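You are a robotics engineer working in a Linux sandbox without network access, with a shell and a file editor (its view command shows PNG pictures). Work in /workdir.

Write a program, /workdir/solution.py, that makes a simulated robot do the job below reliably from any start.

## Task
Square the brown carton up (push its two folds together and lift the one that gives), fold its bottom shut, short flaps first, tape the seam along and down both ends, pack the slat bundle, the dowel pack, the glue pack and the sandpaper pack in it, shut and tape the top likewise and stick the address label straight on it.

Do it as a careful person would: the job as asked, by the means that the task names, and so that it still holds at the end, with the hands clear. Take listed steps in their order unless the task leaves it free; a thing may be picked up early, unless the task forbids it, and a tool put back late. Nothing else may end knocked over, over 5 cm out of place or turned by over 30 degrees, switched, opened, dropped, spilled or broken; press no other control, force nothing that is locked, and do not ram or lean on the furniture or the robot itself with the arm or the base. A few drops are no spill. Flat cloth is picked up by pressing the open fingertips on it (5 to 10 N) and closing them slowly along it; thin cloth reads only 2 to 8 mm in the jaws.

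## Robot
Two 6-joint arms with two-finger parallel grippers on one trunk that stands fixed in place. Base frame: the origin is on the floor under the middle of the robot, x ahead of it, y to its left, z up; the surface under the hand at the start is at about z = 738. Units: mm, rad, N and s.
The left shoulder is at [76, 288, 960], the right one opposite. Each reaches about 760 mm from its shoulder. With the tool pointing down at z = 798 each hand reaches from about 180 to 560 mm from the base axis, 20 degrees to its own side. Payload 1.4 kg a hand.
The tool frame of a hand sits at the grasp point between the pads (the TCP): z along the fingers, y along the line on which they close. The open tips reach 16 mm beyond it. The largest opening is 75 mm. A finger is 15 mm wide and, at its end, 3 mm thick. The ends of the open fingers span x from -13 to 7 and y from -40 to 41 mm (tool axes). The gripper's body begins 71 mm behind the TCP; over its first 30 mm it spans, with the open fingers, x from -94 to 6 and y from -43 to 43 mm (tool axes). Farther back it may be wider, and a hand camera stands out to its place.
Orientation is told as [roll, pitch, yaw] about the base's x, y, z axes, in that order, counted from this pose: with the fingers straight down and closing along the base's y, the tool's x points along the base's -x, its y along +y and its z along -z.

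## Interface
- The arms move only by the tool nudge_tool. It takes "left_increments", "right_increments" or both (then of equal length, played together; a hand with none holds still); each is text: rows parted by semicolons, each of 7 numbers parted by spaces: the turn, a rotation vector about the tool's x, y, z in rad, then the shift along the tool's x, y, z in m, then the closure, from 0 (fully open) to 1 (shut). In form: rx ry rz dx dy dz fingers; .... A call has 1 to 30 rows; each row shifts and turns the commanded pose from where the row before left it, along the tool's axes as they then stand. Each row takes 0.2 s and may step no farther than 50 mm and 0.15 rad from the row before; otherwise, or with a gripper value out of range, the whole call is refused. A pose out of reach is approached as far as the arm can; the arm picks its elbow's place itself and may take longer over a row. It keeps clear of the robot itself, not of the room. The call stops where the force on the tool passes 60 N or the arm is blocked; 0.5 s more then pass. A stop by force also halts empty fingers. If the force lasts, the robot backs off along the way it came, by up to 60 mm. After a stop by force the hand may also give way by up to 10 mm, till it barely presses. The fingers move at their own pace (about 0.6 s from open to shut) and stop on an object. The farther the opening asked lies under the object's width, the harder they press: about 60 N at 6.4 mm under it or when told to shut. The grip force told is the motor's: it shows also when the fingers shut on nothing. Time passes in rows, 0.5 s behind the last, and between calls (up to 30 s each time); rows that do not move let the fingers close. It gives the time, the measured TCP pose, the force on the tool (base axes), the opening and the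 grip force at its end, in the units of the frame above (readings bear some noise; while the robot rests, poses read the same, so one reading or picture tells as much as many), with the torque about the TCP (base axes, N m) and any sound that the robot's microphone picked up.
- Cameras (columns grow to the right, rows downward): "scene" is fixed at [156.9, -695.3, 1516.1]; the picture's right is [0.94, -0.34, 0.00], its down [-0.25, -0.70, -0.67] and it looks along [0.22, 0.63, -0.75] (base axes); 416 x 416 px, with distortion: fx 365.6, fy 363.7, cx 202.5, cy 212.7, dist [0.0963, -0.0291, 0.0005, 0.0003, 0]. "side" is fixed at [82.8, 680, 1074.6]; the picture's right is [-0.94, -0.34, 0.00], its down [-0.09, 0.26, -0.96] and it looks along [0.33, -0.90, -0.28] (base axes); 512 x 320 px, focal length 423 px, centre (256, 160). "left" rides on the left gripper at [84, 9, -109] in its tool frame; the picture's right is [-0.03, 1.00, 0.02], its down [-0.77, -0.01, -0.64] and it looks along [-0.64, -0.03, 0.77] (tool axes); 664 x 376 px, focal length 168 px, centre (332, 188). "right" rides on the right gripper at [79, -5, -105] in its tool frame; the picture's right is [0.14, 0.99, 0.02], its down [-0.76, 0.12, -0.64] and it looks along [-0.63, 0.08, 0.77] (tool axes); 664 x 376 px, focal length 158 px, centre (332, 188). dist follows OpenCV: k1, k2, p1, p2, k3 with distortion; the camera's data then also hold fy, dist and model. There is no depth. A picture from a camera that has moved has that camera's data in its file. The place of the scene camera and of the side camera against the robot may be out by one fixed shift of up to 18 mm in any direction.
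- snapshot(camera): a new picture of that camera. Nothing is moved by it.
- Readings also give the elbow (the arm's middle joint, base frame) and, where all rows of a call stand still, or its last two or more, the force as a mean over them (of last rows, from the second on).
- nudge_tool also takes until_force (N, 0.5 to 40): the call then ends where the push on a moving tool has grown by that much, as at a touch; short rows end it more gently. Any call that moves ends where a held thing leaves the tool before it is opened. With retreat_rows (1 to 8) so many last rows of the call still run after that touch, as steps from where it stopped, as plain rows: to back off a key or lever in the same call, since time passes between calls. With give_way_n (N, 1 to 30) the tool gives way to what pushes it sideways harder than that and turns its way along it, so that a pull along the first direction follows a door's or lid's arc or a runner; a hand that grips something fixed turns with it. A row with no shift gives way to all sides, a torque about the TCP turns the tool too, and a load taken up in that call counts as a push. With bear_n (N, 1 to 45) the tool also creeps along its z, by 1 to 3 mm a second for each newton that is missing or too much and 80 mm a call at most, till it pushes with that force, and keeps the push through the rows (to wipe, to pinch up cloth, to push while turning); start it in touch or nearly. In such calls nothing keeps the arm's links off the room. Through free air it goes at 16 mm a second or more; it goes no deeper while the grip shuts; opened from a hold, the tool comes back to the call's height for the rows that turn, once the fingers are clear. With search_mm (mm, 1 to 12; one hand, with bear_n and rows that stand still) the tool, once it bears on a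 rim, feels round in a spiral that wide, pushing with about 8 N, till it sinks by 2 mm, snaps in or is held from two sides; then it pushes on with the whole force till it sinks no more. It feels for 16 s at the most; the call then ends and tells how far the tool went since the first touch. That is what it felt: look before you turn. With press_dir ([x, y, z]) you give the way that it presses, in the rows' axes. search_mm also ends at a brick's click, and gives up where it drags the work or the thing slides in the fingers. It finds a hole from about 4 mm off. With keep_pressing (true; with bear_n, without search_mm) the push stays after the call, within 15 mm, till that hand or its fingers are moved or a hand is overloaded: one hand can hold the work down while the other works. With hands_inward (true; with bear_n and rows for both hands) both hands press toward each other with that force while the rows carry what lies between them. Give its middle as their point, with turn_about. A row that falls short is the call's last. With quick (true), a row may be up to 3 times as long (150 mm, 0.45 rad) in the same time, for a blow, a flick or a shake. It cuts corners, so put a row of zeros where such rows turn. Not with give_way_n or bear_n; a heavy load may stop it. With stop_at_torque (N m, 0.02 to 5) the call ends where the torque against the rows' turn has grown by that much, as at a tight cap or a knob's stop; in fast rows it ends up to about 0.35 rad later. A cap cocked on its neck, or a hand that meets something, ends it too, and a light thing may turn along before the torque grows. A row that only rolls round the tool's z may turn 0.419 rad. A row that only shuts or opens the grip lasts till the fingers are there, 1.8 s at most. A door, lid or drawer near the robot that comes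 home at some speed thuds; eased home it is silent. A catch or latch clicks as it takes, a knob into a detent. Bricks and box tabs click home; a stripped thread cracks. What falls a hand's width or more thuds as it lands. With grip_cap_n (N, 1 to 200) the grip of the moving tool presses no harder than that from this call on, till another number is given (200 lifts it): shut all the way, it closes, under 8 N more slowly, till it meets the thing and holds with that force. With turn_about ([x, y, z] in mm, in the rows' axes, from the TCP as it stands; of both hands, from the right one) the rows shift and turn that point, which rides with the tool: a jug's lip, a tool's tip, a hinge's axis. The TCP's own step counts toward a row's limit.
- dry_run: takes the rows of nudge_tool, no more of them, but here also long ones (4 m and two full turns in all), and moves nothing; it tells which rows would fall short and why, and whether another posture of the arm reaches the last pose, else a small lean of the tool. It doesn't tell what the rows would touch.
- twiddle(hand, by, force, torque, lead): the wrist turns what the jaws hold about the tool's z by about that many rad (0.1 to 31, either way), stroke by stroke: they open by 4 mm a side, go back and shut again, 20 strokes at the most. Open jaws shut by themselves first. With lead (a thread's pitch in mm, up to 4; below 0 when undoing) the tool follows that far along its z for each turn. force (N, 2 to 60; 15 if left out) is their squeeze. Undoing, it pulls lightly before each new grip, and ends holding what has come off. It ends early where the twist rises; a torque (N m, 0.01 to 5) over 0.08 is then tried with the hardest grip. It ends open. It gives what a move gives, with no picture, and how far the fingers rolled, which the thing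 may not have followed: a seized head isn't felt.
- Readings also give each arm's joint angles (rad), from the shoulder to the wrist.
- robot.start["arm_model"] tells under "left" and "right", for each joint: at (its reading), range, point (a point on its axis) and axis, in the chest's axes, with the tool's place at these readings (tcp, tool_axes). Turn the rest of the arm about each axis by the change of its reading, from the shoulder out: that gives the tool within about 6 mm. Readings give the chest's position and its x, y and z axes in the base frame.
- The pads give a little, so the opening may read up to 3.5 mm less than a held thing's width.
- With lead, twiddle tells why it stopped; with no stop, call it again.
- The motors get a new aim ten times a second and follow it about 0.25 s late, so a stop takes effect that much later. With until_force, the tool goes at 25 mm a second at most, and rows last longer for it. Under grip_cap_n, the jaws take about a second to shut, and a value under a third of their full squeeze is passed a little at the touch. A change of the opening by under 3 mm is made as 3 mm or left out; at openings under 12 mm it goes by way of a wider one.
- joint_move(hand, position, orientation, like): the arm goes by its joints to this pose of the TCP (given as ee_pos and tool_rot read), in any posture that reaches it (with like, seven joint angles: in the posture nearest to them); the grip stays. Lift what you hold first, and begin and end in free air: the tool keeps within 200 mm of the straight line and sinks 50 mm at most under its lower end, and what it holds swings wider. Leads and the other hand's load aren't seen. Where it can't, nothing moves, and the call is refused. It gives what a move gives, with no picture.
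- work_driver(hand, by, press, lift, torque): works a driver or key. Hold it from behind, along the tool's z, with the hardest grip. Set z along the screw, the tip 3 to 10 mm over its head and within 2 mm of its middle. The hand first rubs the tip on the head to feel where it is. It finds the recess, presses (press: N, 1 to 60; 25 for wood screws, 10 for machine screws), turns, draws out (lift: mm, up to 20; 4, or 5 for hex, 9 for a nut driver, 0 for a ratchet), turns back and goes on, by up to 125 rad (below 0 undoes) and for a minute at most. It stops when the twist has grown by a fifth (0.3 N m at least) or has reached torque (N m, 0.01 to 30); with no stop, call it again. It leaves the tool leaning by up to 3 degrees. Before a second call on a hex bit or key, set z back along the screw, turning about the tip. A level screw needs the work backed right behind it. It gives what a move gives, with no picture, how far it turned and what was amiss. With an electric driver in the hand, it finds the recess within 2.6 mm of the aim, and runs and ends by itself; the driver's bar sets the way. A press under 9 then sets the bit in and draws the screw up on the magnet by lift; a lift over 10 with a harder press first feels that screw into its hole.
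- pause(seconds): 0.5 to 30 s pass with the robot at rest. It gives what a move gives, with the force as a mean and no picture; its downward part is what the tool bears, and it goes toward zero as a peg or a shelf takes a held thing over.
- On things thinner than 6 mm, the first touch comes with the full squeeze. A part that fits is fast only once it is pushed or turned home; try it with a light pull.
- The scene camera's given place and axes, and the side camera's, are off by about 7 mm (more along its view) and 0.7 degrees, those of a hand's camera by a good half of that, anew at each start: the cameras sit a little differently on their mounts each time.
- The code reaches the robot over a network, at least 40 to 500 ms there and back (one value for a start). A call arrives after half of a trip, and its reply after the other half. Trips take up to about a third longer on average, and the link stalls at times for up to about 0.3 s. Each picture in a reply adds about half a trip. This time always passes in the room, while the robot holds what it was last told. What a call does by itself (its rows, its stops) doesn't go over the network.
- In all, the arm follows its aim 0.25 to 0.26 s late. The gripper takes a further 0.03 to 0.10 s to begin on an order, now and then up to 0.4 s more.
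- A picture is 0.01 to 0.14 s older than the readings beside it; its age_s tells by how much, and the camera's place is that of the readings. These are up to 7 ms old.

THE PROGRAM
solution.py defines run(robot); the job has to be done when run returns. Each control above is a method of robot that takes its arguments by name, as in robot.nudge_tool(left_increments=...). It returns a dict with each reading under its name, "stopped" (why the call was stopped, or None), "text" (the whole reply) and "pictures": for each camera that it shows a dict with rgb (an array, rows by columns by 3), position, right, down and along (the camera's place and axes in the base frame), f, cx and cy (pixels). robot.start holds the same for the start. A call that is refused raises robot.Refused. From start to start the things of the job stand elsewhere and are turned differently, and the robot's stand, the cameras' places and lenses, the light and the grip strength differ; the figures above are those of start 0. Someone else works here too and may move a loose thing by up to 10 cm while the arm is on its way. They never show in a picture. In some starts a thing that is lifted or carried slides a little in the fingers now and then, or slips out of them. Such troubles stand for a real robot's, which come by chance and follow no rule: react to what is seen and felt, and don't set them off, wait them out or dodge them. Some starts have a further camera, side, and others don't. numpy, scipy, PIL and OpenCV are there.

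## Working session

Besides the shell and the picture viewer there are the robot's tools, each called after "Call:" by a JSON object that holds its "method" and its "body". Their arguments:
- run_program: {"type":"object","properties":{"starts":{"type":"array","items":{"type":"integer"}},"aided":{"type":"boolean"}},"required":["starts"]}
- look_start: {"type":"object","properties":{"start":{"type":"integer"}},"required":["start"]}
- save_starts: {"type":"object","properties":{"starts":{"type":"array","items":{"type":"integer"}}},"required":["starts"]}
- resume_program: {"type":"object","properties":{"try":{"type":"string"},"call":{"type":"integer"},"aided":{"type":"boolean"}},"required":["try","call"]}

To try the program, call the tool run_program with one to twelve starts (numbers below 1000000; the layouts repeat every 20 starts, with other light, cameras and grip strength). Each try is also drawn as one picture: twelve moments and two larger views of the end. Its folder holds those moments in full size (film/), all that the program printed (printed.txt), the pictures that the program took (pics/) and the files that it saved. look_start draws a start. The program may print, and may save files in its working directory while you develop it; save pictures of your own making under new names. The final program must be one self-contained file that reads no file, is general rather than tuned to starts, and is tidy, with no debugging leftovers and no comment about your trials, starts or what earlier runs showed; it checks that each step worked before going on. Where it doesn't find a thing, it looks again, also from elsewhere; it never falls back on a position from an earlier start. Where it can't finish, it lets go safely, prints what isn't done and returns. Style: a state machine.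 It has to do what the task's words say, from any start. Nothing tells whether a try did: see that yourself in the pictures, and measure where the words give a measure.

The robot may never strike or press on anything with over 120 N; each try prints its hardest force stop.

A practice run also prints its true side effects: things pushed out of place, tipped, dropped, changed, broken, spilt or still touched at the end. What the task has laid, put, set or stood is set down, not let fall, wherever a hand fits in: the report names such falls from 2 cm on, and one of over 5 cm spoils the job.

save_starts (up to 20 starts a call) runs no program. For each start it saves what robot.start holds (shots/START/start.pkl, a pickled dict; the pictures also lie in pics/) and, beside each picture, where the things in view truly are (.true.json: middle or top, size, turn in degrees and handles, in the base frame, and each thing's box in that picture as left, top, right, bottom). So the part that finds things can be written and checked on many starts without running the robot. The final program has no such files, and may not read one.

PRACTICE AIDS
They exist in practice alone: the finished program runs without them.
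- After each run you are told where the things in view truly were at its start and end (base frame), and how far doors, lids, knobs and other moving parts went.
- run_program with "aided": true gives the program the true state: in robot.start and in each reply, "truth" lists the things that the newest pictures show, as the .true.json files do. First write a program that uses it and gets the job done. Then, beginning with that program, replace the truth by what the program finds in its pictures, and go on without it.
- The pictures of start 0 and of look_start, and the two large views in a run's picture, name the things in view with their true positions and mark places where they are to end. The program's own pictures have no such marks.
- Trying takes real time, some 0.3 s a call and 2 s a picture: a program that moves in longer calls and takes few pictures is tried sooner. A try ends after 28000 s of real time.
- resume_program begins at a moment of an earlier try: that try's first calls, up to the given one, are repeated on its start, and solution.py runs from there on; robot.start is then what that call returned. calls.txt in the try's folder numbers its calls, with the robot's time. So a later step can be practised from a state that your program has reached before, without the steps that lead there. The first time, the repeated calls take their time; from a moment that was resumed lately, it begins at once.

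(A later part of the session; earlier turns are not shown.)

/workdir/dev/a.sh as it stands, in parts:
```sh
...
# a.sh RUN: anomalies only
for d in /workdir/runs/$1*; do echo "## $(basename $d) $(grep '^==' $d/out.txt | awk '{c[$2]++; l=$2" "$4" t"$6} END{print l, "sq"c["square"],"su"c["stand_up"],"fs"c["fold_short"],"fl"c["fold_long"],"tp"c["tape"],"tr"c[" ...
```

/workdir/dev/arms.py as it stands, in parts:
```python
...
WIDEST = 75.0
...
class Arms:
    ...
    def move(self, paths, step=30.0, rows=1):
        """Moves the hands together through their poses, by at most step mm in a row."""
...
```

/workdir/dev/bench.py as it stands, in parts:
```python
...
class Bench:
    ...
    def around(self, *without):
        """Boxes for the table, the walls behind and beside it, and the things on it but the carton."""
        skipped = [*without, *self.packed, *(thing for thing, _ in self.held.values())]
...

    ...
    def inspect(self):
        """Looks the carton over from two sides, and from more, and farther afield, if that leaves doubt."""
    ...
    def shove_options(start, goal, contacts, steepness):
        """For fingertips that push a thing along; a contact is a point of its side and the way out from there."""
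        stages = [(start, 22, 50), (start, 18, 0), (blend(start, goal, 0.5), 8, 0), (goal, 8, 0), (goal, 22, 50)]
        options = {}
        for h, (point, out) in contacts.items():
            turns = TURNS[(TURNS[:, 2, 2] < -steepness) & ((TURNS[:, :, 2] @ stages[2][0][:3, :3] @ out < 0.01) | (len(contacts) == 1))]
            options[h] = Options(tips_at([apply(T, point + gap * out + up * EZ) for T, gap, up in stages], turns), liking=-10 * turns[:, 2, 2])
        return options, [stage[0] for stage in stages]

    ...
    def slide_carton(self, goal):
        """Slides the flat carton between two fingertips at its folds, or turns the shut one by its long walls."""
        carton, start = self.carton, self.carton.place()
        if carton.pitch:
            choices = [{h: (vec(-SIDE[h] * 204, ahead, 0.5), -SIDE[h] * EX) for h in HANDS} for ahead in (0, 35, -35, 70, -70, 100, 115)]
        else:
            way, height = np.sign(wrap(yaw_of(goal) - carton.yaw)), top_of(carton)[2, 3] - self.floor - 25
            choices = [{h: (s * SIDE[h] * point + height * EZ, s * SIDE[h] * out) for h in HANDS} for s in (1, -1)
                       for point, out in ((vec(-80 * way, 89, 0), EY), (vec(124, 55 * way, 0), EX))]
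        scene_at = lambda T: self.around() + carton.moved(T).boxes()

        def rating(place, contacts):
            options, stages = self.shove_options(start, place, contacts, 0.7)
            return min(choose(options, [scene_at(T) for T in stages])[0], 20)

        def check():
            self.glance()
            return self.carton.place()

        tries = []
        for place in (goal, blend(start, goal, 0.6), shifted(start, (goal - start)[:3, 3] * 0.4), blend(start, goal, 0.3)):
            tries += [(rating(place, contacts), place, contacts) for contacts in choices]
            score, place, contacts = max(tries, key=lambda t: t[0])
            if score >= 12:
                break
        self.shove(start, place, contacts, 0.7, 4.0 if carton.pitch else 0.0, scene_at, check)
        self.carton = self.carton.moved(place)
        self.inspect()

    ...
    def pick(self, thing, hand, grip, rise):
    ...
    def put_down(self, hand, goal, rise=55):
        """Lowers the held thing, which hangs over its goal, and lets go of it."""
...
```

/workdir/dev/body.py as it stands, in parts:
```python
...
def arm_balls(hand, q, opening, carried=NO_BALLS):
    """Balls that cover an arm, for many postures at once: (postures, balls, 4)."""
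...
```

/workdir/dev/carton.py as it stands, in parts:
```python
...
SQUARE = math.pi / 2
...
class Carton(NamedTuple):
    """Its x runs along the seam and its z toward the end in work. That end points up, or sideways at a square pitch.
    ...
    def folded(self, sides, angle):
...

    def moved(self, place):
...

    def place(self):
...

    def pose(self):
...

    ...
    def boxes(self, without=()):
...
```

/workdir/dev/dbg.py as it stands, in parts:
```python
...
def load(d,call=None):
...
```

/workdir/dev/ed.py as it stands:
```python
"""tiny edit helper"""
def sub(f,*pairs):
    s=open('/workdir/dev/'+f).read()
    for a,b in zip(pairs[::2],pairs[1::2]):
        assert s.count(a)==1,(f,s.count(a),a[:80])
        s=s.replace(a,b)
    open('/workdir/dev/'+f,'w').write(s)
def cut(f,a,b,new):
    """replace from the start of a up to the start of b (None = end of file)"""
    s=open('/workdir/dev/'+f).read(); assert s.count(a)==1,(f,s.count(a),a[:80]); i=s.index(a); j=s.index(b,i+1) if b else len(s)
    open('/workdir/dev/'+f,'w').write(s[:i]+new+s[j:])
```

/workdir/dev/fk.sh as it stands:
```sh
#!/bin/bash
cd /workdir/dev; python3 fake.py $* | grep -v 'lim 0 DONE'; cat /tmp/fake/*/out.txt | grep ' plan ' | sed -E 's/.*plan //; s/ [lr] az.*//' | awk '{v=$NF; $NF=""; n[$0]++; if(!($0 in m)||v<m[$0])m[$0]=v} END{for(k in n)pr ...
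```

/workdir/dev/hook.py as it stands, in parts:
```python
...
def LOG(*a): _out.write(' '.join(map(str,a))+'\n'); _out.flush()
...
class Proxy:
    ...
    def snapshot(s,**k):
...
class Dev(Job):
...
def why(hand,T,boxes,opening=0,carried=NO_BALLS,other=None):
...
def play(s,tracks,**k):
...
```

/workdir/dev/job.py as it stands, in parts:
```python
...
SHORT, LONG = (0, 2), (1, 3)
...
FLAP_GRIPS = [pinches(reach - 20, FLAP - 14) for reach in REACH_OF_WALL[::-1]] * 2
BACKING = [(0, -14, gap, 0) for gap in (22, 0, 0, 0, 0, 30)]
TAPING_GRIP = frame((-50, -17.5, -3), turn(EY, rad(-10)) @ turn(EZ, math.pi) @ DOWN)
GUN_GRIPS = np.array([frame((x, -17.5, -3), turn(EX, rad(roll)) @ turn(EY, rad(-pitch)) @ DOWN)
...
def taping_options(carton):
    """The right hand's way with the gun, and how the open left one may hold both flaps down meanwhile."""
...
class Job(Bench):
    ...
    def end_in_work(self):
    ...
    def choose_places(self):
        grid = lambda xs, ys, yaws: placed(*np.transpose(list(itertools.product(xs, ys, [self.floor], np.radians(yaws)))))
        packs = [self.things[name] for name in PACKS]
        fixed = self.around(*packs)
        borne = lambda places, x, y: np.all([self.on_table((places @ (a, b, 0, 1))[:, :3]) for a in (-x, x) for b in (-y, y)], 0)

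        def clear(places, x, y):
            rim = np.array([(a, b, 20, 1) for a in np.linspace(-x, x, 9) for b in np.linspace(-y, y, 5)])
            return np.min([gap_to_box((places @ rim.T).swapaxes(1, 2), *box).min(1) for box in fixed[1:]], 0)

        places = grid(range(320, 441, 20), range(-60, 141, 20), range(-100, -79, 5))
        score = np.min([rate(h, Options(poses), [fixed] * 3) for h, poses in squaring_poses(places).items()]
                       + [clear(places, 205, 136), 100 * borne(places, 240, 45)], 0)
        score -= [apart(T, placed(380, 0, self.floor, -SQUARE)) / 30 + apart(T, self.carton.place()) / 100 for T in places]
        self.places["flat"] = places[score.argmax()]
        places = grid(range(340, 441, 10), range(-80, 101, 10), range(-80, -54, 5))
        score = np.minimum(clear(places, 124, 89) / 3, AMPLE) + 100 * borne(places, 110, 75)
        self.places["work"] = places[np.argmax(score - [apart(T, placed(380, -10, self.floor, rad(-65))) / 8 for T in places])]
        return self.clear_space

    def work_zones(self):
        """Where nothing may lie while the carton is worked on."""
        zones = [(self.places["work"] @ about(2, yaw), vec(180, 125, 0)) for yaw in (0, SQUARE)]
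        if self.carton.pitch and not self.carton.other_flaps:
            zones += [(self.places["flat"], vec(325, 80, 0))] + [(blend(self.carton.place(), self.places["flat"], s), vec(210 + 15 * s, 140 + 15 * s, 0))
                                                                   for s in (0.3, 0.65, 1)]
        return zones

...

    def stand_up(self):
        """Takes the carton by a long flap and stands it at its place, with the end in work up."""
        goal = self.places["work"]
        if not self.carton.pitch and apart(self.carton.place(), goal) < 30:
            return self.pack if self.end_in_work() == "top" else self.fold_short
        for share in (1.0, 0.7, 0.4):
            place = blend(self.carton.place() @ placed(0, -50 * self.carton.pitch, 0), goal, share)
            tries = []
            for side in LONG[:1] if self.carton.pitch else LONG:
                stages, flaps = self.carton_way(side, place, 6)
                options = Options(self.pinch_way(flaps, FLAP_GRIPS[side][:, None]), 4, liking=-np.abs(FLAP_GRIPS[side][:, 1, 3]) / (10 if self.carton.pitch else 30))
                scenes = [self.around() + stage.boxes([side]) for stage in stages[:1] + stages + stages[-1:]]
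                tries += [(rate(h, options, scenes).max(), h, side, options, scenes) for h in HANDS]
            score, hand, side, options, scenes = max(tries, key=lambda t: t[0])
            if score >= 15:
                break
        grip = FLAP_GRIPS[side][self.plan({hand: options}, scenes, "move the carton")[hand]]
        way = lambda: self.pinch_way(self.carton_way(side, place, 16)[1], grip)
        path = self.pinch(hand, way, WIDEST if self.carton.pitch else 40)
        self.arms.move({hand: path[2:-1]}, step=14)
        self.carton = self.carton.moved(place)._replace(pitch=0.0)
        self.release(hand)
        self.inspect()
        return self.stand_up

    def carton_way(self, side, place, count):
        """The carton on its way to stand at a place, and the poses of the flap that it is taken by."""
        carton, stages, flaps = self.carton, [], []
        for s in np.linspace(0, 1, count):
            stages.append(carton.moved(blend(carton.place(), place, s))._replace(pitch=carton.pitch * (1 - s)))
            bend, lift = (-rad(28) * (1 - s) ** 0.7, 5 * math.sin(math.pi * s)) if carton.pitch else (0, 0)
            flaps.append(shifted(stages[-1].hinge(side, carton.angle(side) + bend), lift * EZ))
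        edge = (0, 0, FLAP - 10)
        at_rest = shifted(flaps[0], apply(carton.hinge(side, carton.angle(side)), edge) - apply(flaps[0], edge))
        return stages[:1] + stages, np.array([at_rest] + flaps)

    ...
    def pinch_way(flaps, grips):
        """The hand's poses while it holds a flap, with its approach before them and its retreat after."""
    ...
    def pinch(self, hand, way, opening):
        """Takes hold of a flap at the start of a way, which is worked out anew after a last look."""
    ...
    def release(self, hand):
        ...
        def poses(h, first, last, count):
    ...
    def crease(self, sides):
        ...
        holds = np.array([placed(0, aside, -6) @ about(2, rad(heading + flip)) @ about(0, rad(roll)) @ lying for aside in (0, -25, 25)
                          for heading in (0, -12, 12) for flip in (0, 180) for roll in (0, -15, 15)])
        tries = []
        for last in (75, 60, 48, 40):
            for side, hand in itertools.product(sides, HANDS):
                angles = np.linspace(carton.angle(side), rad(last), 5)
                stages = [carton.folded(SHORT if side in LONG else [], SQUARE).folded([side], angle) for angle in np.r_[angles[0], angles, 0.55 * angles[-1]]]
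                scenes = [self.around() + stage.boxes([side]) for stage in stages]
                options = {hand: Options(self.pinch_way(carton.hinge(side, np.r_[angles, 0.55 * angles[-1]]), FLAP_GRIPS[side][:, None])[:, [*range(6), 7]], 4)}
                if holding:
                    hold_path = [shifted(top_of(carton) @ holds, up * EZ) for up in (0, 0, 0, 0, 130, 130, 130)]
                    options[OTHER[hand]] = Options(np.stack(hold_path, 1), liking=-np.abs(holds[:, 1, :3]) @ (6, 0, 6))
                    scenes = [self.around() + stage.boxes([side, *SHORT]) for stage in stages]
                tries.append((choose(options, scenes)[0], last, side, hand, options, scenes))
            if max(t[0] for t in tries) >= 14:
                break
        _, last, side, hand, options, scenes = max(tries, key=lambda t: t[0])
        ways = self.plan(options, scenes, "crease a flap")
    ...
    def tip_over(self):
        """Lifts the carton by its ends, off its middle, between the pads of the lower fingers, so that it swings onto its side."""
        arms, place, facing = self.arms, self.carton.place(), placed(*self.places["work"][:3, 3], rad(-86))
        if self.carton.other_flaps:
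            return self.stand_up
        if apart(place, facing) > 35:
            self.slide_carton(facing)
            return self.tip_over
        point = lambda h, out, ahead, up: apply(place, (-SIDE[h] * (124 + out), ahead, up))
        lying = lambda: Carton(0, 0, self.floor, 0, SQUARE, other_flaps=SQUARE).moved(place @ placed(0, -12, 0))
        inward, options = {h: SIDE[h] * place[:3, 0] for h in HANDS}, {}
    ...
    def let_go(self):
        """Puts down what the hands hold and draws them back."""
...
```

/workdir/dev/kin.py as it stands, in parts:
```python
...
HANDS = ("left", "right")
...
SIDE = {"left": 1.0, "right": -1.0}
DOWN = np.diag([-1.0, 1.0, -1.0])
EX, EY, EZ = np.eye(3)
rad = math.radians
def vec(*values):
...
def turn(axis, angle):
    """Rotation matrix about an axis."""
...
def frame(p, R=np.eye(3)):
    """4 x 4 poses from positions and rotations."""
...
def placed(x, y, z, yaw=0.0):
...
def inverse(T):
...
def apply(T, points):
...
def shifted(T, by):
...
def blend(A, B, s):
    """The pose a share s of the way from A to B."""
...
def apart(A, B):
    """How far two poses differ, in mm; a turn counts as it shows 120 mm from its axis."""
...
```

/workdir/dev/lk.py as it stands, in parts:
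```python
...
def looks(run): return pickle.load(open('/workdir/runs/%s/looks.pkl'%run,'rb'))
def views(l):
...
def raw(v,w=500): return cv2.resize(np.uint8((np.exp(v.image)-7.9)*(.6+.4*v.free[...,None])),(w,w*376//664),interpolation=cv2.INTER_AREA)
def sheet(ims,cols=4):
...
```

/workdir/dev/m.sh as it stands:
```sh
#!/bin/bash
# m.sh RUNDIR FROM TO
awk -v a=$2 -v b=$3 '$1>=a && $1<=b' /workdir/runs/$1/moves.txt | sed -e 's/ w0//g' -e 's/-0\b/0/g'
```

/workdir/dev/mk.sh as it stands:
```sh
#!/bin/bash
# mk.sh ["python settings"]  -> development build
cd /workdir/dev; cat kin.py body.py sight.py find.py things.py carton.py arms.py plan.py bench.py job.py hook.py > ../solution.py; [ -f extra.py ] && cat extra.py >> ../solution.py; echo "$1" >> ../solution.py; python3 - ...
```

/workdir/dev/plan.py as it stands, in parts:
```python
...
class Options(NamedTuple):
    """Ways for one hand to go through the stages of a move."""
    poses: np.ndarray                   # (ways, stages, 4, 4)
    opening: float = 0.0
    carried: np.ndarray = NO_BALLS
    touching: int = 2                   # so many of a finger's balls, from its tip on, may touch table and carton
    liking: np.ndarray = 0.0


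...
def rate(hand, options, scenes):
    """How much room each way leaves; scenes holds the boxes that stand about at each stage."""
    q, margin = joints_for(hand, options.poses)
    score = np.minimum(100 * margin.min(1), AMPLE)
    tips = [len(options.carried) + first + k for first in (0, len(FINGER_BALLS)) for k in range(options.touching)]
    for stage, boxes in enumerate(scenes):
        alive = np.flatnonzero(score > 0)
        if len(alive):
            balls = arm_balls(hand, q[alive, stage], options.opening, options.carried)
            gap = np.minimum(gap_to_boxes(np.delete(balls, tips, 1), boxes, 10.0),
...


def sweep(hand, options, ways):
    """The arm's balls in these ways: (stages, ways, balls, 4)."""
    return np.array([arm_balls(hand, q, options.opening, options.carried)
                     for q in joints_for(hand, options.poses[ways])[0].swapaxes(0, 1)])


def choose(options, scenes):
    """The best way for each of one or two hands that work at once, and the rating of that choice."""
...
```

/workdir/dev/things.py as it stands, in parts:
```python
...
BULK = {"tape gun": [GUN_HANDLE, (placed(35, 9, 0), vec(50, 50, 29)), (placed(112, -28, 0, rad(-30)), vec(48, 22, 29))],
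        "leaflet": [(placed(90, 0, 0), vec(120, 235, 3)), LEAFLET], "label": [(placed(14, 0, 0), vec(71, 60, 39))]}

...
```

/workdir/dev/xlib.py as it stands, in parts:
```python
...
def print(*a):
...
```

```bash
cd /workdir/dev; cat > extra.py <<'EOF'
def clear_space(self):
    self.places['work']=self.carton.place(); return self.ready_gun
def tape(self):
    arms,gun=self.arms,self.things['tape gun']; r=arms.robot
    for dx,dz in ((0,0),(0,-6),(0,5),(7,-6),(7,0)):
        try:
            self.pick(gun,'right',shifted(TAPING_GRIP,vec(dx,0,dz)),15); r.snapshot(camera='right'); t=r.fresh.get('red tape gun')
            at=apply(inverse(placed(*t['centre'],rad(t['yaw']))),arms.pose('right')[:3,3]); o=[]
            for F in (46,40,35,31,27,24,21,18,15,12):
                arms.play({'right':[arms.command['right']]*21},grip_cap_n=F); r.snapshot(camera='right'); t=r.fresh.get('red tape gun'); o.append('%.0f:%d'%(arms.reading['right_grip_force'],t['tilt']))
                if t['tilt']>0: break
            LOG('  G',dx,dz,at,*o)
            self.put_down('right',gun.pose,15)
        except Trouble as e: LOG('  G',e); self.let_go()
Dev.clear_space=clear_space; Dev.tape=tape; Dev.work_zones=lambda s:[]
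EOF
./mk.sh "SAVE=False; RESUME=('/workdir/runs/067_start48',32,None)"
```

```text
(no output)
```

Call:
{"method": "resume_program", "body": {"try": "067_start48", "call": 32, "aided": true}}

```text
start 48: the program ran to its end; ended at 289 s after 113 calls; force stops 0; side effects: none; picture: runs/069_start48/film.png
truly, at the start (base frame, mm): brown carton middle [393.0, -45.0, 750.0], turned -98.0 degrees; slat bundle middle [360.0, 284.0, 760.0], turned -147.0 degrees; brown carton inside top [349.0, -39.0, 836.0], turned -98.0 degrees; dowel pack middle [520.0, 319.0, 764.0], turned -152.0 degrees; glue pack middle [586.0, 112.0, 765.0], turned -1.0 degrees; sandpaper pack middle [647.0, -147.0, 760.0], turned 96.0 degrees; address label middle [556.0, -415.0, 823.0], turned -98.0 degrees; red tape gun middle [358.0, -492.0, 777.0], turned -2.0 degrees; brown carton right bottom flap middle [277.0, -236.0, 753.0], turned to -0.0 degrees (shut 90.0, open 0.0); brown carton right wall middle [366.0, -248.0, 753.0], turned to 2.0 degrees (shut 90.0, open 0.0); brown carton back bottom flap middle [278.0, -201.0, 760.0], turned to 0.0 degrees (shut 90.0, open 0.0); brown carton back wall middle [371.0, -213.0, 760.0], turned to 178.0 degrees (shut 90.0, open 0.0); label feeder middle [582.0, -418.0, 785.0], turned -98.0 degrees; brown carton back top flap middle [464.0, -226.0, 760.0], turned to 0.0 degrees (shut 90.0, open 0.0)
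truly, at the end (base frame, mm): brown carton middle [393.0, -45.0, 750.0], turned -98.0 degrees; slat bundle middle [360.0, 284.0, 760.0], turned -147.0 degrees; brown carton inside top [349.0, -39.0, 836.0], turned -98.0 degrees; dowel pack middle [520.0, 319.0, 764.0], turned -152.0 degrees; glue pack middle [586.0, 112.0, 765.0], turned -1.0 degrees; sandpaper pack middle [647.0, -147.0, 760.0], turned 96.0 degrees; address label middle [556.0, -415.0, 823.0], turned -98.0 degrees; red tape gun middle [387.0, -549.0, 777.0], turned 17.0 degrees; label feeder middle [582.0, -418.0, 785.0], turned -98.0 degrees; brown carton left bottom flap middle [309.0, 2.0, 757.0], turned to 0.0 degrees (shut 90.0, open 0.0); brown carton front bottom flap middle [300.0, -33.0, 750.0], turned to 0.0 degrees (shut 90.0, open 0.0); brown carton right wall middle [366.0, -248.0, 753.0], turned to 2.0 degrees (shut 90.0, open 0.0); brown carton right top flap middle [455.0, -260.0, 753.0], turned to -0.0 degrees (shut 90.0, open 0.0); brown carton left wall middle [398.0, -10.0, 757.0], turned to 2.0 degrees (shut 90.0, open 0.0); brown carton right bottom flap middle [277.0, -236.0, 753.0], turned to -0.0 degrees (shut 90.0, open 0.0); brown carton back wall middle [371.0, -213.0, 760.0], turned to 178.0 degrees (shut 90.0, open 0.0)
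truly, parts that move: brown carton right bottom flap turns from 90 (shut) to 0 (open) degrees: -0 at the start, -0 to -0 on the way, -0 at the end; brown carton right wall turns from 90 (shut) to 0 (open) degrees: 2 at the start, 2 to 2 on the way, 2 at the end; brown carton back bottom flap turns from 90 (shut) to 0 (open) degrees: 0 at the start, 0 to 0 on the way, 0 at the end; brown carton back wall turns from 90 (shut) to 0 (open) degrees: 178 at the start, 178 to 178 on the way, 178 at the end; brown carton back top flap turns from 90 (shut) to 0 (open) degrees: 0 at the start, 0 to 0 on the way, 0 at the end; brown carton front bottom flap turns from 90 (shut) to 0 (open) degrees: 0 at the start, 0 to 0 on the way, 0 at the end; brown carton left bottom flap turns from 90 (shut) to 0 (open) degrees: 0 at the start, 0 to 0 on the way, 0 at the end; brown carton left wall turns from 90 (shut) to 0 (open) degrees: 2 at the start, 2 to 2 on the way, 2 at the end
```

```bash
cd /workdir/dev; grep -h -e ' G ' -e TROUB -e CRASH ../runs/069*/out.txt | cut -c1-150
```

```text
  G 0 0 [-56 -21 -2] 59:0 37:0 36:0 30:4
  G 0 -6 [-56 -21 -7] 59:0 36:2
  G 0 5 [-53 -22 5] 59:0 36:1
  G 7 -6 [-47 -21 -7] 59:0 36:0 36:0 29:0 29:0 24:4
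  G 7 0 [-47 -22 -1] 59:0 36:0 36:0 30:0 30:1
```

```bash
cd /workdir/dev; rm extra.py; sed -i 's/^TAPING_GRIP = frame((-50, -17.5, -3)/TAPING_GRIP = frame((-45, -17.5, -4)/' job.py
for s in 42 43 44 45 47 48 56 59; do echo "# $s"; awk '/^== stand_up/{n++} n==0{a=b;b=c;c=$0} n==1&&!p{print b; p=1} n==1&&!/^==/{print} n>1{exit}' ../runs/064_start$s/out.txt | sed -e 's/^ *//' -e 's/plan move the carton//' | cut -c1-120 | head -6; done; ./m.sh 064_start47 182 189
```

```text
# 42
206 inspect C(369 149 y-83 p90 s-0|1 -1 -2 0) q0.49
207  19 l az-27 tilt65 cam[3 9 -2]
212 glance C(365 151 y-82 p90 s0|1 -2 0 -2) q0.38
222 inspect C(384 46 y-72 p0 s16|1 -3 -1 1) q0.67
# 43
175 inspect C(345 155 y-91 p90 s-0|-0 0 -1 0) q0.59
176  18 r az75 tilt83 cam[8 -3 -5]
181 glance C(345 157 y-91 p90 s-1|-1 0 -1 0) q0.55
TROUBLE 183 stand_up the flap isn't between the fingers 18 pinch
peek 184 axis 93 C(357 167 y-96 p90 s2|-0 4 0 3) TILT 12  [364 330 283] [224 141 179]
192 inspect C(360 172 y-95 p90 s7|0 0 -0 0) q0.62
# 44
188 inspect C(385 85 y-94 p90 s-1|0 -1 -0 -2) q0.67
189  22 l az-37 tilt65 cam[5 8 -2]
193 glance C(388 83 y-94 p90 s-0|0 -0 -0 -1) q0.65
203 inspect C(362 50 y-76 p0 s11|1 -6 -0 2) q0.75
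# 45
130 inspect C(317 183 y-91 p90 s-3|1 -1 -3 0) q0.63
131  21 r az76 tilt83 cam[8 -3 -5]
136 glance C(316 184 y-91 p90 s-3|1 -2 -0 0) q0.61
TROUBLE 138 stand_up the flap isn't between the fingers 21 pinch
peek 139 axis 94 C(318 175 y-94 p90 s-8|-1 8 0 4) TILT 9  [369 304 314] [193 176 182]
147 inspect C(338 183 y-98 p90 s-2|1 -2 1 0) q0.65
# 47
179 inspect C(397 114 y-99 p90 s1|1 1 -1 -1) q0.70
179  17 r az54 tilt77 cam[7 -6 -4]
184 glance C(396 116 y-99 p90 s0|1 -0 0 -1) q0.64
194 inspect C(362 31 y-75 p0 s0|1 -0 0 -1) q-0.16 !! FAILED !! true C(322 26 y-76 p90 s22|0 -4 0 -1) TILT 35 
198 inspect C(362 31 y-75 p0 s0|1 -0 0 -1) q-0.08 !! FAILED !! true C(302 9 y-80 p90 s24|0 -4 0 2) TILT 26 
202 inspect C(362 31 y-75 p0 s0|1 -0 0 -1) q-0.08 !! FAILED !! true C(302 9 y-80 p90 s24|0 -4 0 2) TILT 26 
# 48
160 inspect C(385 92 y-97 p90 s-1|0 0 -1 -1) q0.53
161  17 l az-40 tilt66 cam[5 8 -2]
166 glance C(383 89 y-96 p90 s-1|1 -1 -1 -2) q0.55
176 inspect C(353 28 y-76 p0 s5|0 -5 -1 3) q0.69
# 56
173 inspect C(378 165 y-84 p90 s0|1 1 -1 -1) q0.64
174  17 l az-27 tilt67 cam[4 9 -2]
179 glance C(375 165 y-83 p90 s-4|1 -2 -1 -0) q0.63
189 inspect C(421 111 y-73 p0 s14|-0 -5 -1 1) q0.71
# 59
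137 inspect C(380 82 y-91 p90 s0|1 1 -1 -0) q0.76
138  26 l az-34 tilt67 cam[5 9 -2]
143 glance C(382 79 y-91 p90 s0|1 -0 -1 -2) q0.62
153 inspect C(362 1 y-67 p0 s9|-1 -5 -2 -1) q0.65
182 r [244 72 184] e[-1 2 1] F[0 0 0] w75
185 r [276 116 174] e[-1 0 2] F[0 -2 0] w75
186 r [282 125 205] e[6 9 33] F[0 0 3] w3
187 r [457 41 301] e[6 6 47] F[-2 0 1] w3
188 r [473 41 287] e[22 6 33] F[0 0 4] w3
189 r [463 37 277] e[13 2 23] F[-1 -1 2] w30
```

```bash
cd /workdir/dev; cat > lv.py <<'EOF'
"""lv.py RUN:CALL ...  crops of the looks at these calls"""
from lk import *
ims=[]; L={}
for a in sys.argv[1:]:
    r,c=a.split(':'); L.setdefault(r,looks(r)); l=[l for l in L[r] if l['call']==int(c)][0]; t=Carton(*(l['truth'] or l['prior']))
    for v in views(l)[-2:]: im=raw(v,400); cv2.putText(im,a[9:]+v.hand[0],(3,14),0,.45,(255,255,0),1); ims.append(im)
sheet(ims,3 if len(ims)%3==0 else 2)
EOF
./mk.sh; python3 lv.py 064_start47:184 064_start47:194 064_start43:181; ./m.sh 064_start43 179 183; ./m.sh 064_start45 137 138; ./m.sh 064_start44 194 198;  ./m.sh 064_start56 180 184
```

```text
179 r [208 88 185] e[-1 0 5] F[0 0 -1] w75
182 r [224 140 177] e[2 -2 4] F[-1 -1 1] w75
183 r [224 141 179] e[2 -1 5] F[0 -1 2] w32
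137 r [192 174 177] e[-2 2 2] F[-1 0 -1] w75
138 r [193 176 182] e[-1 3 6] F[0 0 3] w32
194 l [272 49 170] e[-2 3 1] F[0 0 2] w75
195 l [281 38 200] e[7 -8 31] F[0 0 5] w3
196 l [446 -1 290] e[-8 -4 43] F[0 1 -2] w3
197 l [461 -1 261] e[7 -3 14] F[2 0 3] w3
198 l [456 1 252] e[2 -1 5] F[-1 1 0] w30
180 l [268 112 172] e[0 -1 2] F[0 1 0] w75
181 l [277 101 204] e[9 -12 34] F[-2 0 7] w3
182 l [454 38 283] e[1 5 36] F[0 0 0] w2
183 l [471 36 266] e[19 3 20] F[2 0 4] w3
184 l [463 33 257] e[10 0 10] F[0 0 1] w30
```

View /workdir/pics/z.png

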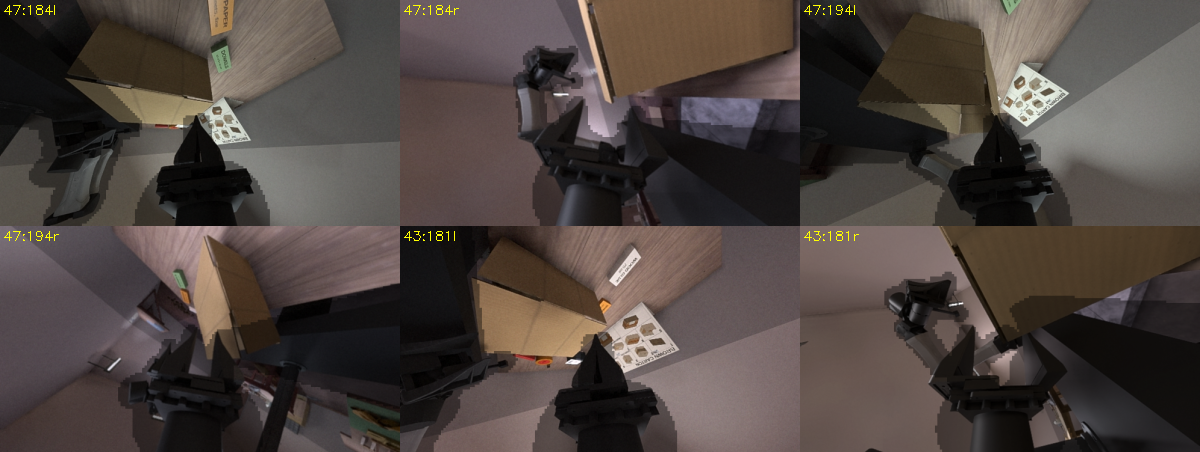

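```bash
cd /workdir/dev; sed -n 1,75p body.py | grep -v '^$' | cut -c1-190; cat rb.py | cut -c1-260
```

```text
# ---------------------------------------------------------------- the robot's shape
def _rod(a, b, r0, r1, n):
    return [[*(np.array(a) + (np.array(b) - a) * s), r0 + (r1 - r0) * s] for s in np.linspace(0, 1, n)]
# Balls (x, y, z, radius) in tool axes.
FINGER_BALLS = np.array([[-3, 0, 10, 6], [-5, 0, -4, 9], [-6, 0, -22, 12], [-28, 0, -24, 11], [-10, 0, -46, 17],
                         [-38, 0, -48, 16], [-62, 0, -56, 13]], float)
HAND_BALLS = np.array([[x, y, -86, 22] for x in (-12, -44, -76) for y in (-22, 22)]
                      + _rod((-44, 0, -115), (-44, 0, -175), 34, 38, 3)
                      + _rod((5, 0, -135), (55, 0, -128), 12, 12, 3) + [[84, 0, -114, 24]], float)
NO_BALLS = np.zeros((0, 4))
TRUNK = [(frame((45, 0, 426)), vec(122, 442, 426)), (frame((-40, 0, 1300)), vec(45, 45, 450))]
class Solid(NamedTuple):
    """A box that not even the fingertips may touch."""
    pose: np.ndarray
    half: np.ndarray
def arm_balls(hand, q, opening, carried=NO_BALLS):
    """Balls that cover an arm, for many postures at once: (postures, balls, 4)."""
    q = np.atleast_2d(q)
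    zero = np.zeros(len(q))
    out = np.stack([np.cos(q[:, 0]), np.sin(q[:, 0]), zero], 1)
    across = np.stack([-out[:, 1], out[:, 0], zero], 1)
    along = lambda lean: np.sin(lean)[:, None] * out + np.cos(lean)[:, None] * EZ
    shoulder = vec(60, -300, 960) + 20 * out
    elbow = shoulder + UPPER_ARM * along(q[:, 1])
    knee = elbow + 75 * along(q[:, 1] + q[:, 2] - 0.9)
    wrist = elbow + FOREARM * along(q[:, 1] + q[:, 2] - FOREARM_BEND)
    lean = q[:, 1:4].sum(1)
    link, x0 = along(lean), along(lean + math.pi / 2)
    c5, s5, c6, s6 = (f(q[:, j:j + 1]) for j in (4, 5) for f in (np.cos, np.sin))
    y0, z = s5 * across - c5 * link, c5 * across + s5 * link
    axes = np.stack([c6 * x0 + s6 * y0, c6 * y0 - s6 * x0, z], 1)
    finger = FINGER_BALLS + np.maximum(opening / 2 + 7 - FINGER_BALLS[:, 3:], 0) * (0, 1, 0, 0)
    local = np.vstack([carried, finger, finger * (1, -1, 1, 1), HAND_BALLS])
    places = [(wrist + WRIST_LINK * link)[:, None] + (local[:, :3] - WRIST_IN_TOOL) @ axes]
    radii = [local[:, 3]]
    for a, b, n, r in ((wrist + WRIST_LINK * link - 70 * x0, wrist, 2, 39), (wrist, knee, 5, 36), (elbow, shoulder, 6, 42)):
        places.append(a[:, None] + (b - a)[:, None] * np.linspace(0, 1, n)[None, :, None])
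        radii.append(np.full(n, float(r)))
    places = np.concatenate(places, 1) * (1, -SIDE[hand], 1)
    return np.concatenate([places, np.broadcast_to(np.concatenate(radii)[None, :, None], places.shape[:2] + (1,))], 2)
def gap_to_box(balls, pose, half):
    """Distance of each ball from a box; below 0 inside it."""
    d = np.abs(pose[:3, :3].T @ (balls[..., :3] - pose[:3, 3]).reshape(-1, 3).T) - half[:, None]
    return (np.sqrt((np.maximum(d, 0) ** 2).sum(0)) + np.minimum(d.max(0), 0)).reshape(balls.shape[:-1]) - balls[..., 3]
def gap_to_boxes(balls, boxes, plenty=80.0):
    """Least distance of the balls from the boxes, for each posture."""
    gap, lowest = np.full(len(balls), plenty), (balls[..., 2] - balls[..., 3]).min(0)
    low, high = (balls[..., :3] - balls[..., 3:]).min((0, 1)), (balls[..., :3] + balls[..., 3:]).max((0, 1))
    for pose, half in boxes:
        extent = np.abs(pose[:3, :3]) @ half + plenty
        if (low < pose[:3, 3] + extent).all() and (high > pose[:3, 3] - extent).all():
            gap = np.minimum(gap, gap_to_box(balls[:, lowest < pose[2, 3] + extent[2]], pose, half).min(1))
    return gap
def gap_between(a, b):
    """Least distance between two sets of balls, for each posture."""
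    squares = (a[..., :3] ** 2).sum(-1)[..., None] + (b[..., :3] ** 2).sum(-1)[:, None] - 2 * a[..., :3] @ b[..., :3].swapaxes(1, 2)
    return ((np.sqrt(np.abs(squares)) - b[:, None, :, 3]).min(2) - a[..., 3]).min(1)
def gap_to_self(hand, balls):
    """Least distance of an arm from the trunk, and of its hand from its own upper arm."""
"""rb.py LAYOUT state[,state] : plan ratings under perturbed carton places"""
from dbg import *
from multiprocessing import Pool
class Out(Exception): pass
def one(a):
    lay,n,c=a; row=[]
    for dx,dy,yaw in [(0,0,0),(25,0,0),(-25,0,0),(0,30,0),(0,-30,0),(0,0,10),(0,0,-10),(-20,25,0),(20,-25,0)]:
        s=load(lay,c); k=s.carton; s.carton=k._replace(x=k.x+dx,y=k.y+dy,yaw=k.yaw+rad(yaw)); S.LOG=lambda *a:0
        def plan(o,sc,p):
            r,w=choose(o,sc); raise Out(p,r,' '.join(h[0]+dsc(o[h].poses[w[h],1]).split(' cam')[0] for h in w))
        s.plan=plan
        try: getattr(s,n)()
        except Out as e: row.append(e.args)
    if row: return '%s %d %s %s  %s'%(n,c,row[0][0][:6],' '.join('%3d'%r[1] for r in row),row[0][2])
if __name__=='__main__':
    lay=int(sys.argv[1]); L=[l.split() for l in open('/tmp/fake/%d/out.txt'%lay) if l.startswith('==')]
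    print('0 +x -x +y -y +yaw -yaw -x+y +x-y')
    for r in Pool(2).map(one,[(lay,a[1],int(a[3])) for a,b in zip(L,L[1:]) if a[1] in sys.argv[2].split(',') and a[3]!=b[3]],1):
        if r: print(r)
```

```bash
cd /workdir/dev; python3 - <<'EOF'
from ed import *
sub('plan.py','    opening: float = 0.0\n','    opening: float = 0.0                # or one for each stage\n',
'''    for stage, boxes in enumerate(scenes):
        alive''','''    for stage, (boxes, opening) in enumerate(zip(scenes, np.broadcast_to(options.opening, len(scenes)))):
        alive''','q[alive, stage], options.opening,','q[alive, stage], opening,',
'arm_balls(hand, q, options.opening, options.carried)','arm_balls(hand, q, np.max(options.opening), options.carried)')
sub('job.py','''                options = Options(self.pinch_way(flaps, FLAP_GRIPS[side][:, None]), 4, liking=-np.abs(FLAP_GRIPS[side][:, 1, 3]) / (10 if self.carton.pitch else 30))''',
'''                options = Options(self.pinch_way(flaps, FLAP_GRIPS[side][:, None]), [jaws] * 2 + [4] * 5 + [30] * 2, touching=0,
                                  liking=-np.abs(FLAP_GRIPS[side][:, 1, 3]) / (10 if self.carton.pitch else 30))''',
'''        goal = self.places["work"]
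        if not self.carton.pitch and''','''        goal, jaws = self.places["work"], 60 if self.carton.pitch else 40
        if not self.carton.pitch and''','way, WIDEST if self.carton.pitch else 40)','way, jaws)',
'''[:, [*range(6), 7]], 4)}''','''[:, [*range(6), 7]],
                                         [40] * 2 + [4] * 4 + [30], touching=0)}''',
'(self.places["flat"], vec(325, 80, 0))]','(self.places["flat"] @ placed(0, 15, 0), vec(345, 105, 0))]')
sub('things.py','[(placed(14, 0, 0), vec(71, 60, 39))]','[(placed(14, 0, 0), vec(74, 64, 41))]')
sub('bench.py','@ out < 0.01)','@ out < 0.45)')
EOF
./mk.sh; cat > su.py <<'EOF'
"""stand_up ratings over lying places"""
from dbg import *
from multiprocessing import Pool
class Out(Exception): pass
def one(a):
    x,y,yaw=a; s=load('064_start47',179); s.carton=s.carton._replace(x=x,y=y,yaw=rad(yaw),shear=0.); S.LOG=lambda *a:0
    def plan(o,sc,p):
        r,w=choose(o,sc); (h,i),=w.items(); g=FLAP_GRIPS[1][i]; raise Out('%3d%s%3.0f/%3.0f '%(r,h[0],np.degrees(math.asin(-g[1,2])),g[1,3]))
    s.plan=plan
    try: s.stand_up()
    except Out as e: return e.args[0]
if __name__=='__main__':
    with Pool(2) as P:
        for yaw in(-80,-90,-100):
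            for x in(315,350,385,420): print(yaw,x,*P.map(one,[(x,y,yaw) for y in(-20,40,100,150,190)]))
EOF
python3 su.py
```

```text
-80 315   7l 45/102   17l 45/ 34   20r-45/-34   21r-60/-34   26r-60/-34 
-80 350   7l 45/102    7l 45/ 34   20r-45/-34   25r-60/-34   32r-60/-34 
-80 385  28l 45/ 34   24l 30/  0   29l 30/  0   24l 30/-34   19l 30/-68 
-80 420  36l 30/  0   36l 30/  0   32l 30/  0   23l 30/-34   17l 30/-68 
-90 315  15l 45/ 34   15r-45/-34   16r-60/-34   20r-60/-34   19r-60/-34 
-90 350  11l 30/102   20l 30/ 34   18l 30/-34   32r-60/-34   18r-75/-34 
-90 385  28l 30/  0   32l 30/  0   20l 30/-34   32r-60/-34   18r-75/-34 
-90 420  36l 30/  0   31l 30/  0   19l 30/-34   32r-60/-34   33r-60/-34 
-100 315  19l 30/ 34   18l 30/  0   15l 30/-68   17r-75/-34   18r-75/-34 
-100 350  23l 30/  0   21l 30/-34   22r-60/-34   20r-60/-34   21r-60/-34 
-100 385  31l 30/  0   19l 30/-34   20r-60/-34   25r-60/-34   28r-60/-34 
-100 420  32l 30/  0   20l 30/-34   32r-60/-34   18r-75/-34   20r-60/-34 
```

```bash
cd /workdir/dev; python3 - <<'EOF'
from ed import *
sub('job.py','scenes = [self.around() + stage.boxes([side]) for stage in stages[:1] + stages + stages[-1:]]','scenes = [self.around() + [(T, half + 8) for T, half in stage.boxes([side])] for stage in stages[:1] + stages + stages[-1:]]')
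sub('su.py',"raise Out('%3d%s%3.0f/%3.0f '%(r,h[0],np.degrees(math.asin(-g[1,2])),g[1,3]))","""P=o[h].poses[i]; R=[rate(h,Options(P[k][None,None],o[h].opening[k],touching=0),[sc[k]])[0] for k in range(len(sc))]; raise Out('%3d@%d%s%3.0f/%3.0f '%(min(R),np.argmin(R),h[0],np.degrees(math.asin(-g[1,2])),g[1,3]))""")
EOF
./mk.sh; python3 su.py; grep -h 'floor 7' ../runs/064*/out.txt | sed 's/.*flat/flat/' | tr '\n' ' '
```

```text
-80 315   3@8r-30/  0   10@1l 45/ 34   14@0r-45/-34   14@0r-60/-34   20@1r-60/-34 
-80 350   6@0l 45/ 68    7@0l 45/ 34   13@8r-45/-34   18@0r-60/-34   25@0r-60/-34 
-80 385  21@0l 45/ 34   15@0l 30/  0   18@0l 30/  0   17@8l 30/-34   16@1l 30/-68 
-80 420  25@8l 30/  0   25@8l 30/  0   22@0l 30/  0   16@0l 30/-34   14@0l 30/-68 
-90 315   8@0l 45/ 34    8@0r-45/-34    9@8r-60/-34   14@0r-60/-34   13@0r-60/-34 
-90 350   4@0l 30/ 68   13@1l 30/ 34   12@0l 30/-34   25@0r-60/-34   10@8r-60/-34 
-90 385  18@0l 30/  0   21@0l 30/  0   13@0l 30/-34   25@0r-60/-34   26@0r-60/-34 
-90 420  25@8l 30/  0   20@0l 30/  0   12@0l 30/-34   26@0r-60/-34   26@0r-60/-34 
-100 315  12@0l 30/ 34    8@1l 30/  0   12@1l 30/-68   -8@0l 15/-34  -10@0l 15/-68 
-100 350  13@0l 30/  0   14@0l 30/-34   15@0r-60/-34   14@0r-60/-34   15@0r-60/-34 
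-100 385  21@0l 30/  0   12@0l 30/-34   13@8r-60/-34   18@8r-60/-34   21@8r-60/-34 
-100 420  22@0l 30/  0   13@0l 30/-34   25@0r-60/-34   10@8r-60/-34   13@8r-60/-34 
flat(380 60 y-85) work(380 -10 y-65) flat(340 80 y-90) work(380 -10 y-65) flat(380 0 y-95) work(380 -10 y-65) flat(320 80 y-90) work(370 20 y-65) flat(380 0 y-100) work(380 -10 y-65) flat(380 0 y-95) work(380 -10 y-65) flat(380 0 y-90) work(380 -10 y-65) flat(380 0 y-90) work(380 -10 y-65) flat(380 0 y-90) work(380 -10 y-65) flat(380 80 y-85) work(380 -10 y-65) flat(380 0 y-90) work(370 -10 y-65) 
```

```bash
cd /workdir/dev; python3 - <<'EOF'
from ed import *
cut('job.py','    def stand_up(self):','    def carton_way','''    def stand_up(self):
        """Takes the carton by a long flap and stands it at its place, with the end in work up."""
        goal, lying = self.places["work"], bool(self.carton.pitch)
        if not lying and apart(self.carton.place(), goal) < 30:
            return self.pack if self.end_in_work() == "top" else self.fold_short
        tries, jaws = [], 60 if lying else 40
        for share in (1.0, 0.7, 0.4):
            place = blend(self.carton.place() @ placed(0, -50 * self.carton.pitch, 0), goal, share)
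            for side in LONG[:1] if lying else LONG:
                stages, flaps = self.carton_way(side, place, 6)
                options = Options(self.pinch_way(flaps, FLAP_GRIPS[side][:, None]), [jaws] * 2 + [4] * 5 + [30] * 2, touching=0)
                scenes = [self.around() + [(T, half + 8) for T, half in stage.boxes([side])] for stage in stages[:1] + stages + stages[-1:]]
                tries += [(rate(h, options, scenes).max(), h, side, place, options, scenes) for h in HANDS]
            score, hand, side, place, options, scenes = max(tries, key=lambda t: t[0])
            if score >= 15:
                break
        if lying and score < 12 and apart(self.carton.place(), self.places["facing"]) > 20:
            self.slide_carton(self.places["facing"])
            return self.stand_up
        options = options._replace(liking=-np.abs(FLAP_GRIPS[side][:, 1, 3]) / (12 if lying else 30))
        grip = FLAP_GRIPS[side][self.plan({hand: options}, scenes, "move the carton")[hand]]
        way = lambda: self.pinch_way(self.carton_way(side, place, 16)[1], grip)
        path = self.pinch(hand, way, jaws)
        self.arms.move({hand: path[2:-1]}, step=14)
        self.carton = self.carton.moved(place)._replace(pitch=0.0)
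        self.release(hand)
        self.inspect()
        return self.stand_up

''')
sub('job.py','''        return self.clear_space

    def work_zones''','''        self.places["facing"] = placed(*self.places["work"][:3, 3], rad(-88))
        return self.clear_space

    def work_zones''','placed(*self.places["work"][:3, 3], rad(-86))','self.places["facing"]')
sub('bench.py','''"""Slides the flat carton between two fingertips at its folds, or turns the shut one by its long walls."""''','''"""Slides the lying carton between two fingertips at its folds, or turns the shut one by its walls."""''',
'''            choices = [{h: (vec(-SIDE[h] * 204, ahead, 0.5), -SIDE[h] * EX) for h in HANDS} for ahead in (0, 35, -35, 70, -70, 100, 115)]''',
'''            fold = 204 if carton.shear > 1 else 124
            choices = [{h: (vec(-SIDE[h] * fold, ahead, 0.5), -SIDE[h] * EX) for h in HANDS} for ahead in (0, 35, -35, 70, -70, 100, 115)]''')
EOF
./mk.sh; rm -f /tmp/fake/*/places.pkl; time ./fk.sh; cat fake.py | cut -c1-240
```

```text
1 == withdraw call 643 t 0 cpu 33 lim 2 DONE
7 == withdraw call 666 t 0 cpu 37 lim 3 DONE
crease a flap 160/17; push it along 134/15; fold the flaps 180/9; pack the slat bundle 20/41; tape the seam 80/11; take the label 20/41; move the slat bundle 20/35; press the label 20/17; pack the glue pack 20/32; move the glue pack 17/30; turn the carton over 20/32; move the carton 71/20; move the dowel pack 17/23; move the sandpaper pack 16/29; pack the dowel pack 20/33; pack the sandpaper pack 20/36; move the tape gun 30/24; """kinematic stand-in: fake.py LAYOUT...  -> /tmp/fake/N/out.txt"""
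import os; os.environ['OMP_NUM_THREADS']=os.environ['OPENBLAS_NUM_THREADS']='1'
import sys,pickle,importlib.util
sys.path.insert(0,'/workdir/dev')
from kin import *
from multiprocessing import Pool
class Fake:
    class Refused(Exception): pass
    def __init__(s,i):
        s.layout=i; s.start=pickle.load(open(f'/workdir/shots/{i}/start.pkl','rb')); s.start.pop('pictures')
        s.T={h:frame(s.start[h+'_ee_pos'],Rotation.from_euler('xyz',s.start[h+'_tool_rot']).as_matrix()@DOWN) for h in HANDS}
    def rep(s,text=''):
        r=dict(s.start); r['text']=text
        for h in HANDS:
            q=joints_for(h,s.T[h])[0]; w,c=s.job.arms.weight[h]
            if w: q=q-jacobian(h,q-jacobian(h,q,c)[2]*w/JOINT_STIFFNESS,c)[2]*w/JOINT_STIFFNESS
            T=tool_pose(h,q); r[h+'_ee_pos']=list(T[:3,3]); r[h+'_tool_rot']=list(Rotation.from_matrix(T[:3,:3]@DOWN).as_euler('xyz')); r[h+'_joint angles']=list(np.insert(q,2,0))
        return r
    def nudge_tool(s,**k):
        text=''; f=sys._getframe(); L={}
        while f: L[f.f_code.co_name]=f.f_locals; f=f.f_back
        for h in HANDS:
            for row in (k.get(h+'_increments') or '').split(';'):
                if row:
                    v=np.array(row.split(),float); s.T[h]=s.T[h]@frame(v[3:6]*1000,from_rotvec(v[:3])); q,m=joints_for(h,s.T[h])
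                    assert np.linalg.norm(v[3:6])<.05 and np.linalg.norm(v[:3])<.15 and 0<=v[6]<=1
                    if m<.025: text='!! limit %s %s'%(h,np.round(q,2).tolist())
                    if 'grip' in L: s.start[h+'_gripper_width']=max(75*(1-v[6]),s.job.width_of(L['pick']['thing']) if 'pick' in L else 2.6 if 'pinch' in L else 0)
        r=s.rep(text)
        if 'raise_to' in L: r['right_force']=[0,-9,0]; r.update({k:v for k,v in s.last.items() if k.startswith('left')})
        s.last=r; return r
    def pause(s,seconds): return s.rep()
def one(i):
    d='/tmp/fake/%d'%i; os.makedirs(d,exist_ok=True); os.chdir(d); cv2.setNumThreads(1)
    sp=importlib.util.spec_from_file_location('sol','/workdir/solution.py'); m=importlib.util.module_from_spec(sp); sp.loader.exec_module(m); m.TROUBLES=1
    lean=m.leaning; m.print=lambda *a:None
    def leaning(h,T,*a,**k):
        q,mg=joints_for(h,lean(h,T,*a,**k))
        if mg<.02 and sys._getframe(2).f_code.co_name!='raise_to': m.LOG('!! limit',h,np.round(q,2).tolist())
        return T
    m.leaning=leaning
    m.run(Fake(i)); t=open('out.txt').read(); L=t.split('\n')
    print(i,[l for l in L if l.startswith('==')][-1],'lim',t.count('!!'),[l.strip()[-110:] for l in L[-7:] if l.strip(' ~^')] if 'CRASH' in t else L[-2][:170],flush=True)
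if __name__=='__main__': Pool(2,maxtasksperchild=1).map(one,[int(a) for a in sys.argv[1:]] or range(20),1)
real	6m2.159s
user	11m17.235s
sys	0m29.138s
```

```bash
cd /tmp/fake; for l in 1 7; do grep -B2 '!!' $l/out.txt | cut -c1-110 | head -5; done; grep -E 'plan (fold the flaps|tape the seam) ([0-9]|1[0-4]) ' */out.txt | sed -e 's/.out.txt://' -e 's/ cam[^]]*]//g' | cut -c1-90 | awk '{k=$1" "$4; if(!(k in s)){s[k]=1; print}}' | head -20
```

```text
== pack call 397 t 0 cpu 21
   397 plan pack the dowel pack 33 l az0 tilt0 cam[-8 -6 0]
   >> 405 !! limit left [0.78, 1.03, 0.53, 1.52, 1.64, -0.35]
   >> 408 !! limit left [0.78, 1.03, 0.53, 1.52, 1.64, -0.35]
== clear_space call 68 t 0 cpu 4
== square call 68 t 0 cpu 5
!! limit left [-0.35, 1.22, 0.89, 1.54, 0.87, -0.72]
   >> 101 !! limit left [-0.35, 1.21, 0.89, 1.52, 0.87, -0.72]
   >> 105 !! limit left [-0.33, 1.16, 0.92, 1.52, 0.88, -0.76]
0   173 plan fold the flaps 10 l az-36 tilt20 r az36 tilt20
0   241 plan tape the seam 13 l az-65 tilt36 r az25 tilt80
1   165 plan fold the flaps 10 l az-36 tilt20 r az36 tilt20
1   233 plan tape the seam 13 l az-65 tilt36 r az25 tilt80
10   176 plan fold the flaps 11 l az-36 tilt20 r az36 tilt20
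10   244 plan tape the seam 13 l az-65 tilt36 r az25 tilt80
11   173 plan fold the flaps 10 l az-36 tilt20 r az36 tilt20
11   242 plan tape the seam 13 l az-65 tilt36 r az25 tilt80
12   168 plan fold the flaps 11 l az-36 tilt20 r az36 tilt20
12   236 plan tape the seam 13 l az-65 tilt36 r az25 tilt80
13   177 plan fold the flaps 9 l az0 tilt20 r az72 tilt20
13   234 plan tape the seam 13 l az-65 tilt36 r az25 tilt80
14   197 plan fold the flaps 11 l az-36 tilt20 r az36 tilt20
14   265 plan tape the seam 13 l az-65 tilt36 r az25 tilt80
15   175 plan fold the flaps 10 l az-36 tilt20 r az36 tilt20
15   231 plan tape the seam 13 l az-65 tilt36 r az25 tilt80
16   166 plan fold the flaps 10 l az-36 tilt20 r az36 tilt20
16   234 plan tape the seam 13 l az-65 tilt36 r az25 tilt80
17   176 plan fold the flaps 10 l az-36 tilt20 r az36 tilt20
17   244 plan tape the seam 13 l az-65 tilt36 r az25 tilt80
```

```bash
cd /workdir/dev; python3 - <<'EOF'
from dbg import *
s=load(0,241); c=s.carton; sc=s.around(s.things['tape gun'])+c.folded(range(4),SQUARE).boxes()
for x,z,p in((-50,-3,10),(-45,-4,10),(-45,-3,14),(-45,-3,18)):
    G=frame((x,-17.5,z),turn(EY,rad(-p))@turn(EZ,math.pi)@DOWN); S.TAPING_GRIP[:]=G; o=taping_options(c); r,w=choose(o,[sc]*5); print(x,p,'%.0f'%r,rate('right',o['right'],[sc]*5))
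    if p==10 and x==-45:
        for T in o['right'].poses[0]: why('right',T,sc,22,o['right'].carried,sweep('left',o['left'],[w['left']])[0])
EOF
```

```text
-50 10 13 [13]
-45 10 13 [13]
     why right [467 -187 1047] az25 tilt80 cam[-2 -1 -10] q [0.18, -0.23, 2.39, -0.4, 1.31, -0.05] m 0.67 self 80 box 10 ball -10 gap 29 other 211
     why right [455 -161 1080] az25 tilt80 cam[-2 -1 -10] q [0.28, -0.3, 2.3, -0.25, 1.42, -0.03] m 0.76 self 80 box 10 ball -10 gap 2 other 189
     why right [456 -164 1148] az25 tilt80 cam[-2 -1 -10] q [0.27, -0.31, 2.03, 0.02, 1.4, -0.03] m 1.02 self 80 box 15 ball -10 gap 28 other 194
     why right [435 -119 1127] az24 tilt80 cam[-1 -2 -10] q [0.48, -0.33, 2.13, -0.06, 1.63, -0.08] m 0.92 self 80 box 15 ball -10 gap 5 other 157
     why right [383 -6 1127] az24 tilt80 cam[-1 -2 -10] q [0.92, -0.19, 2.03, -0.07, 2.06, 0.01] m 1.03 self 80 box 15 ball -10 gap 5 other 35
-45 14 13 [13]
-45 18 13 [13]
```

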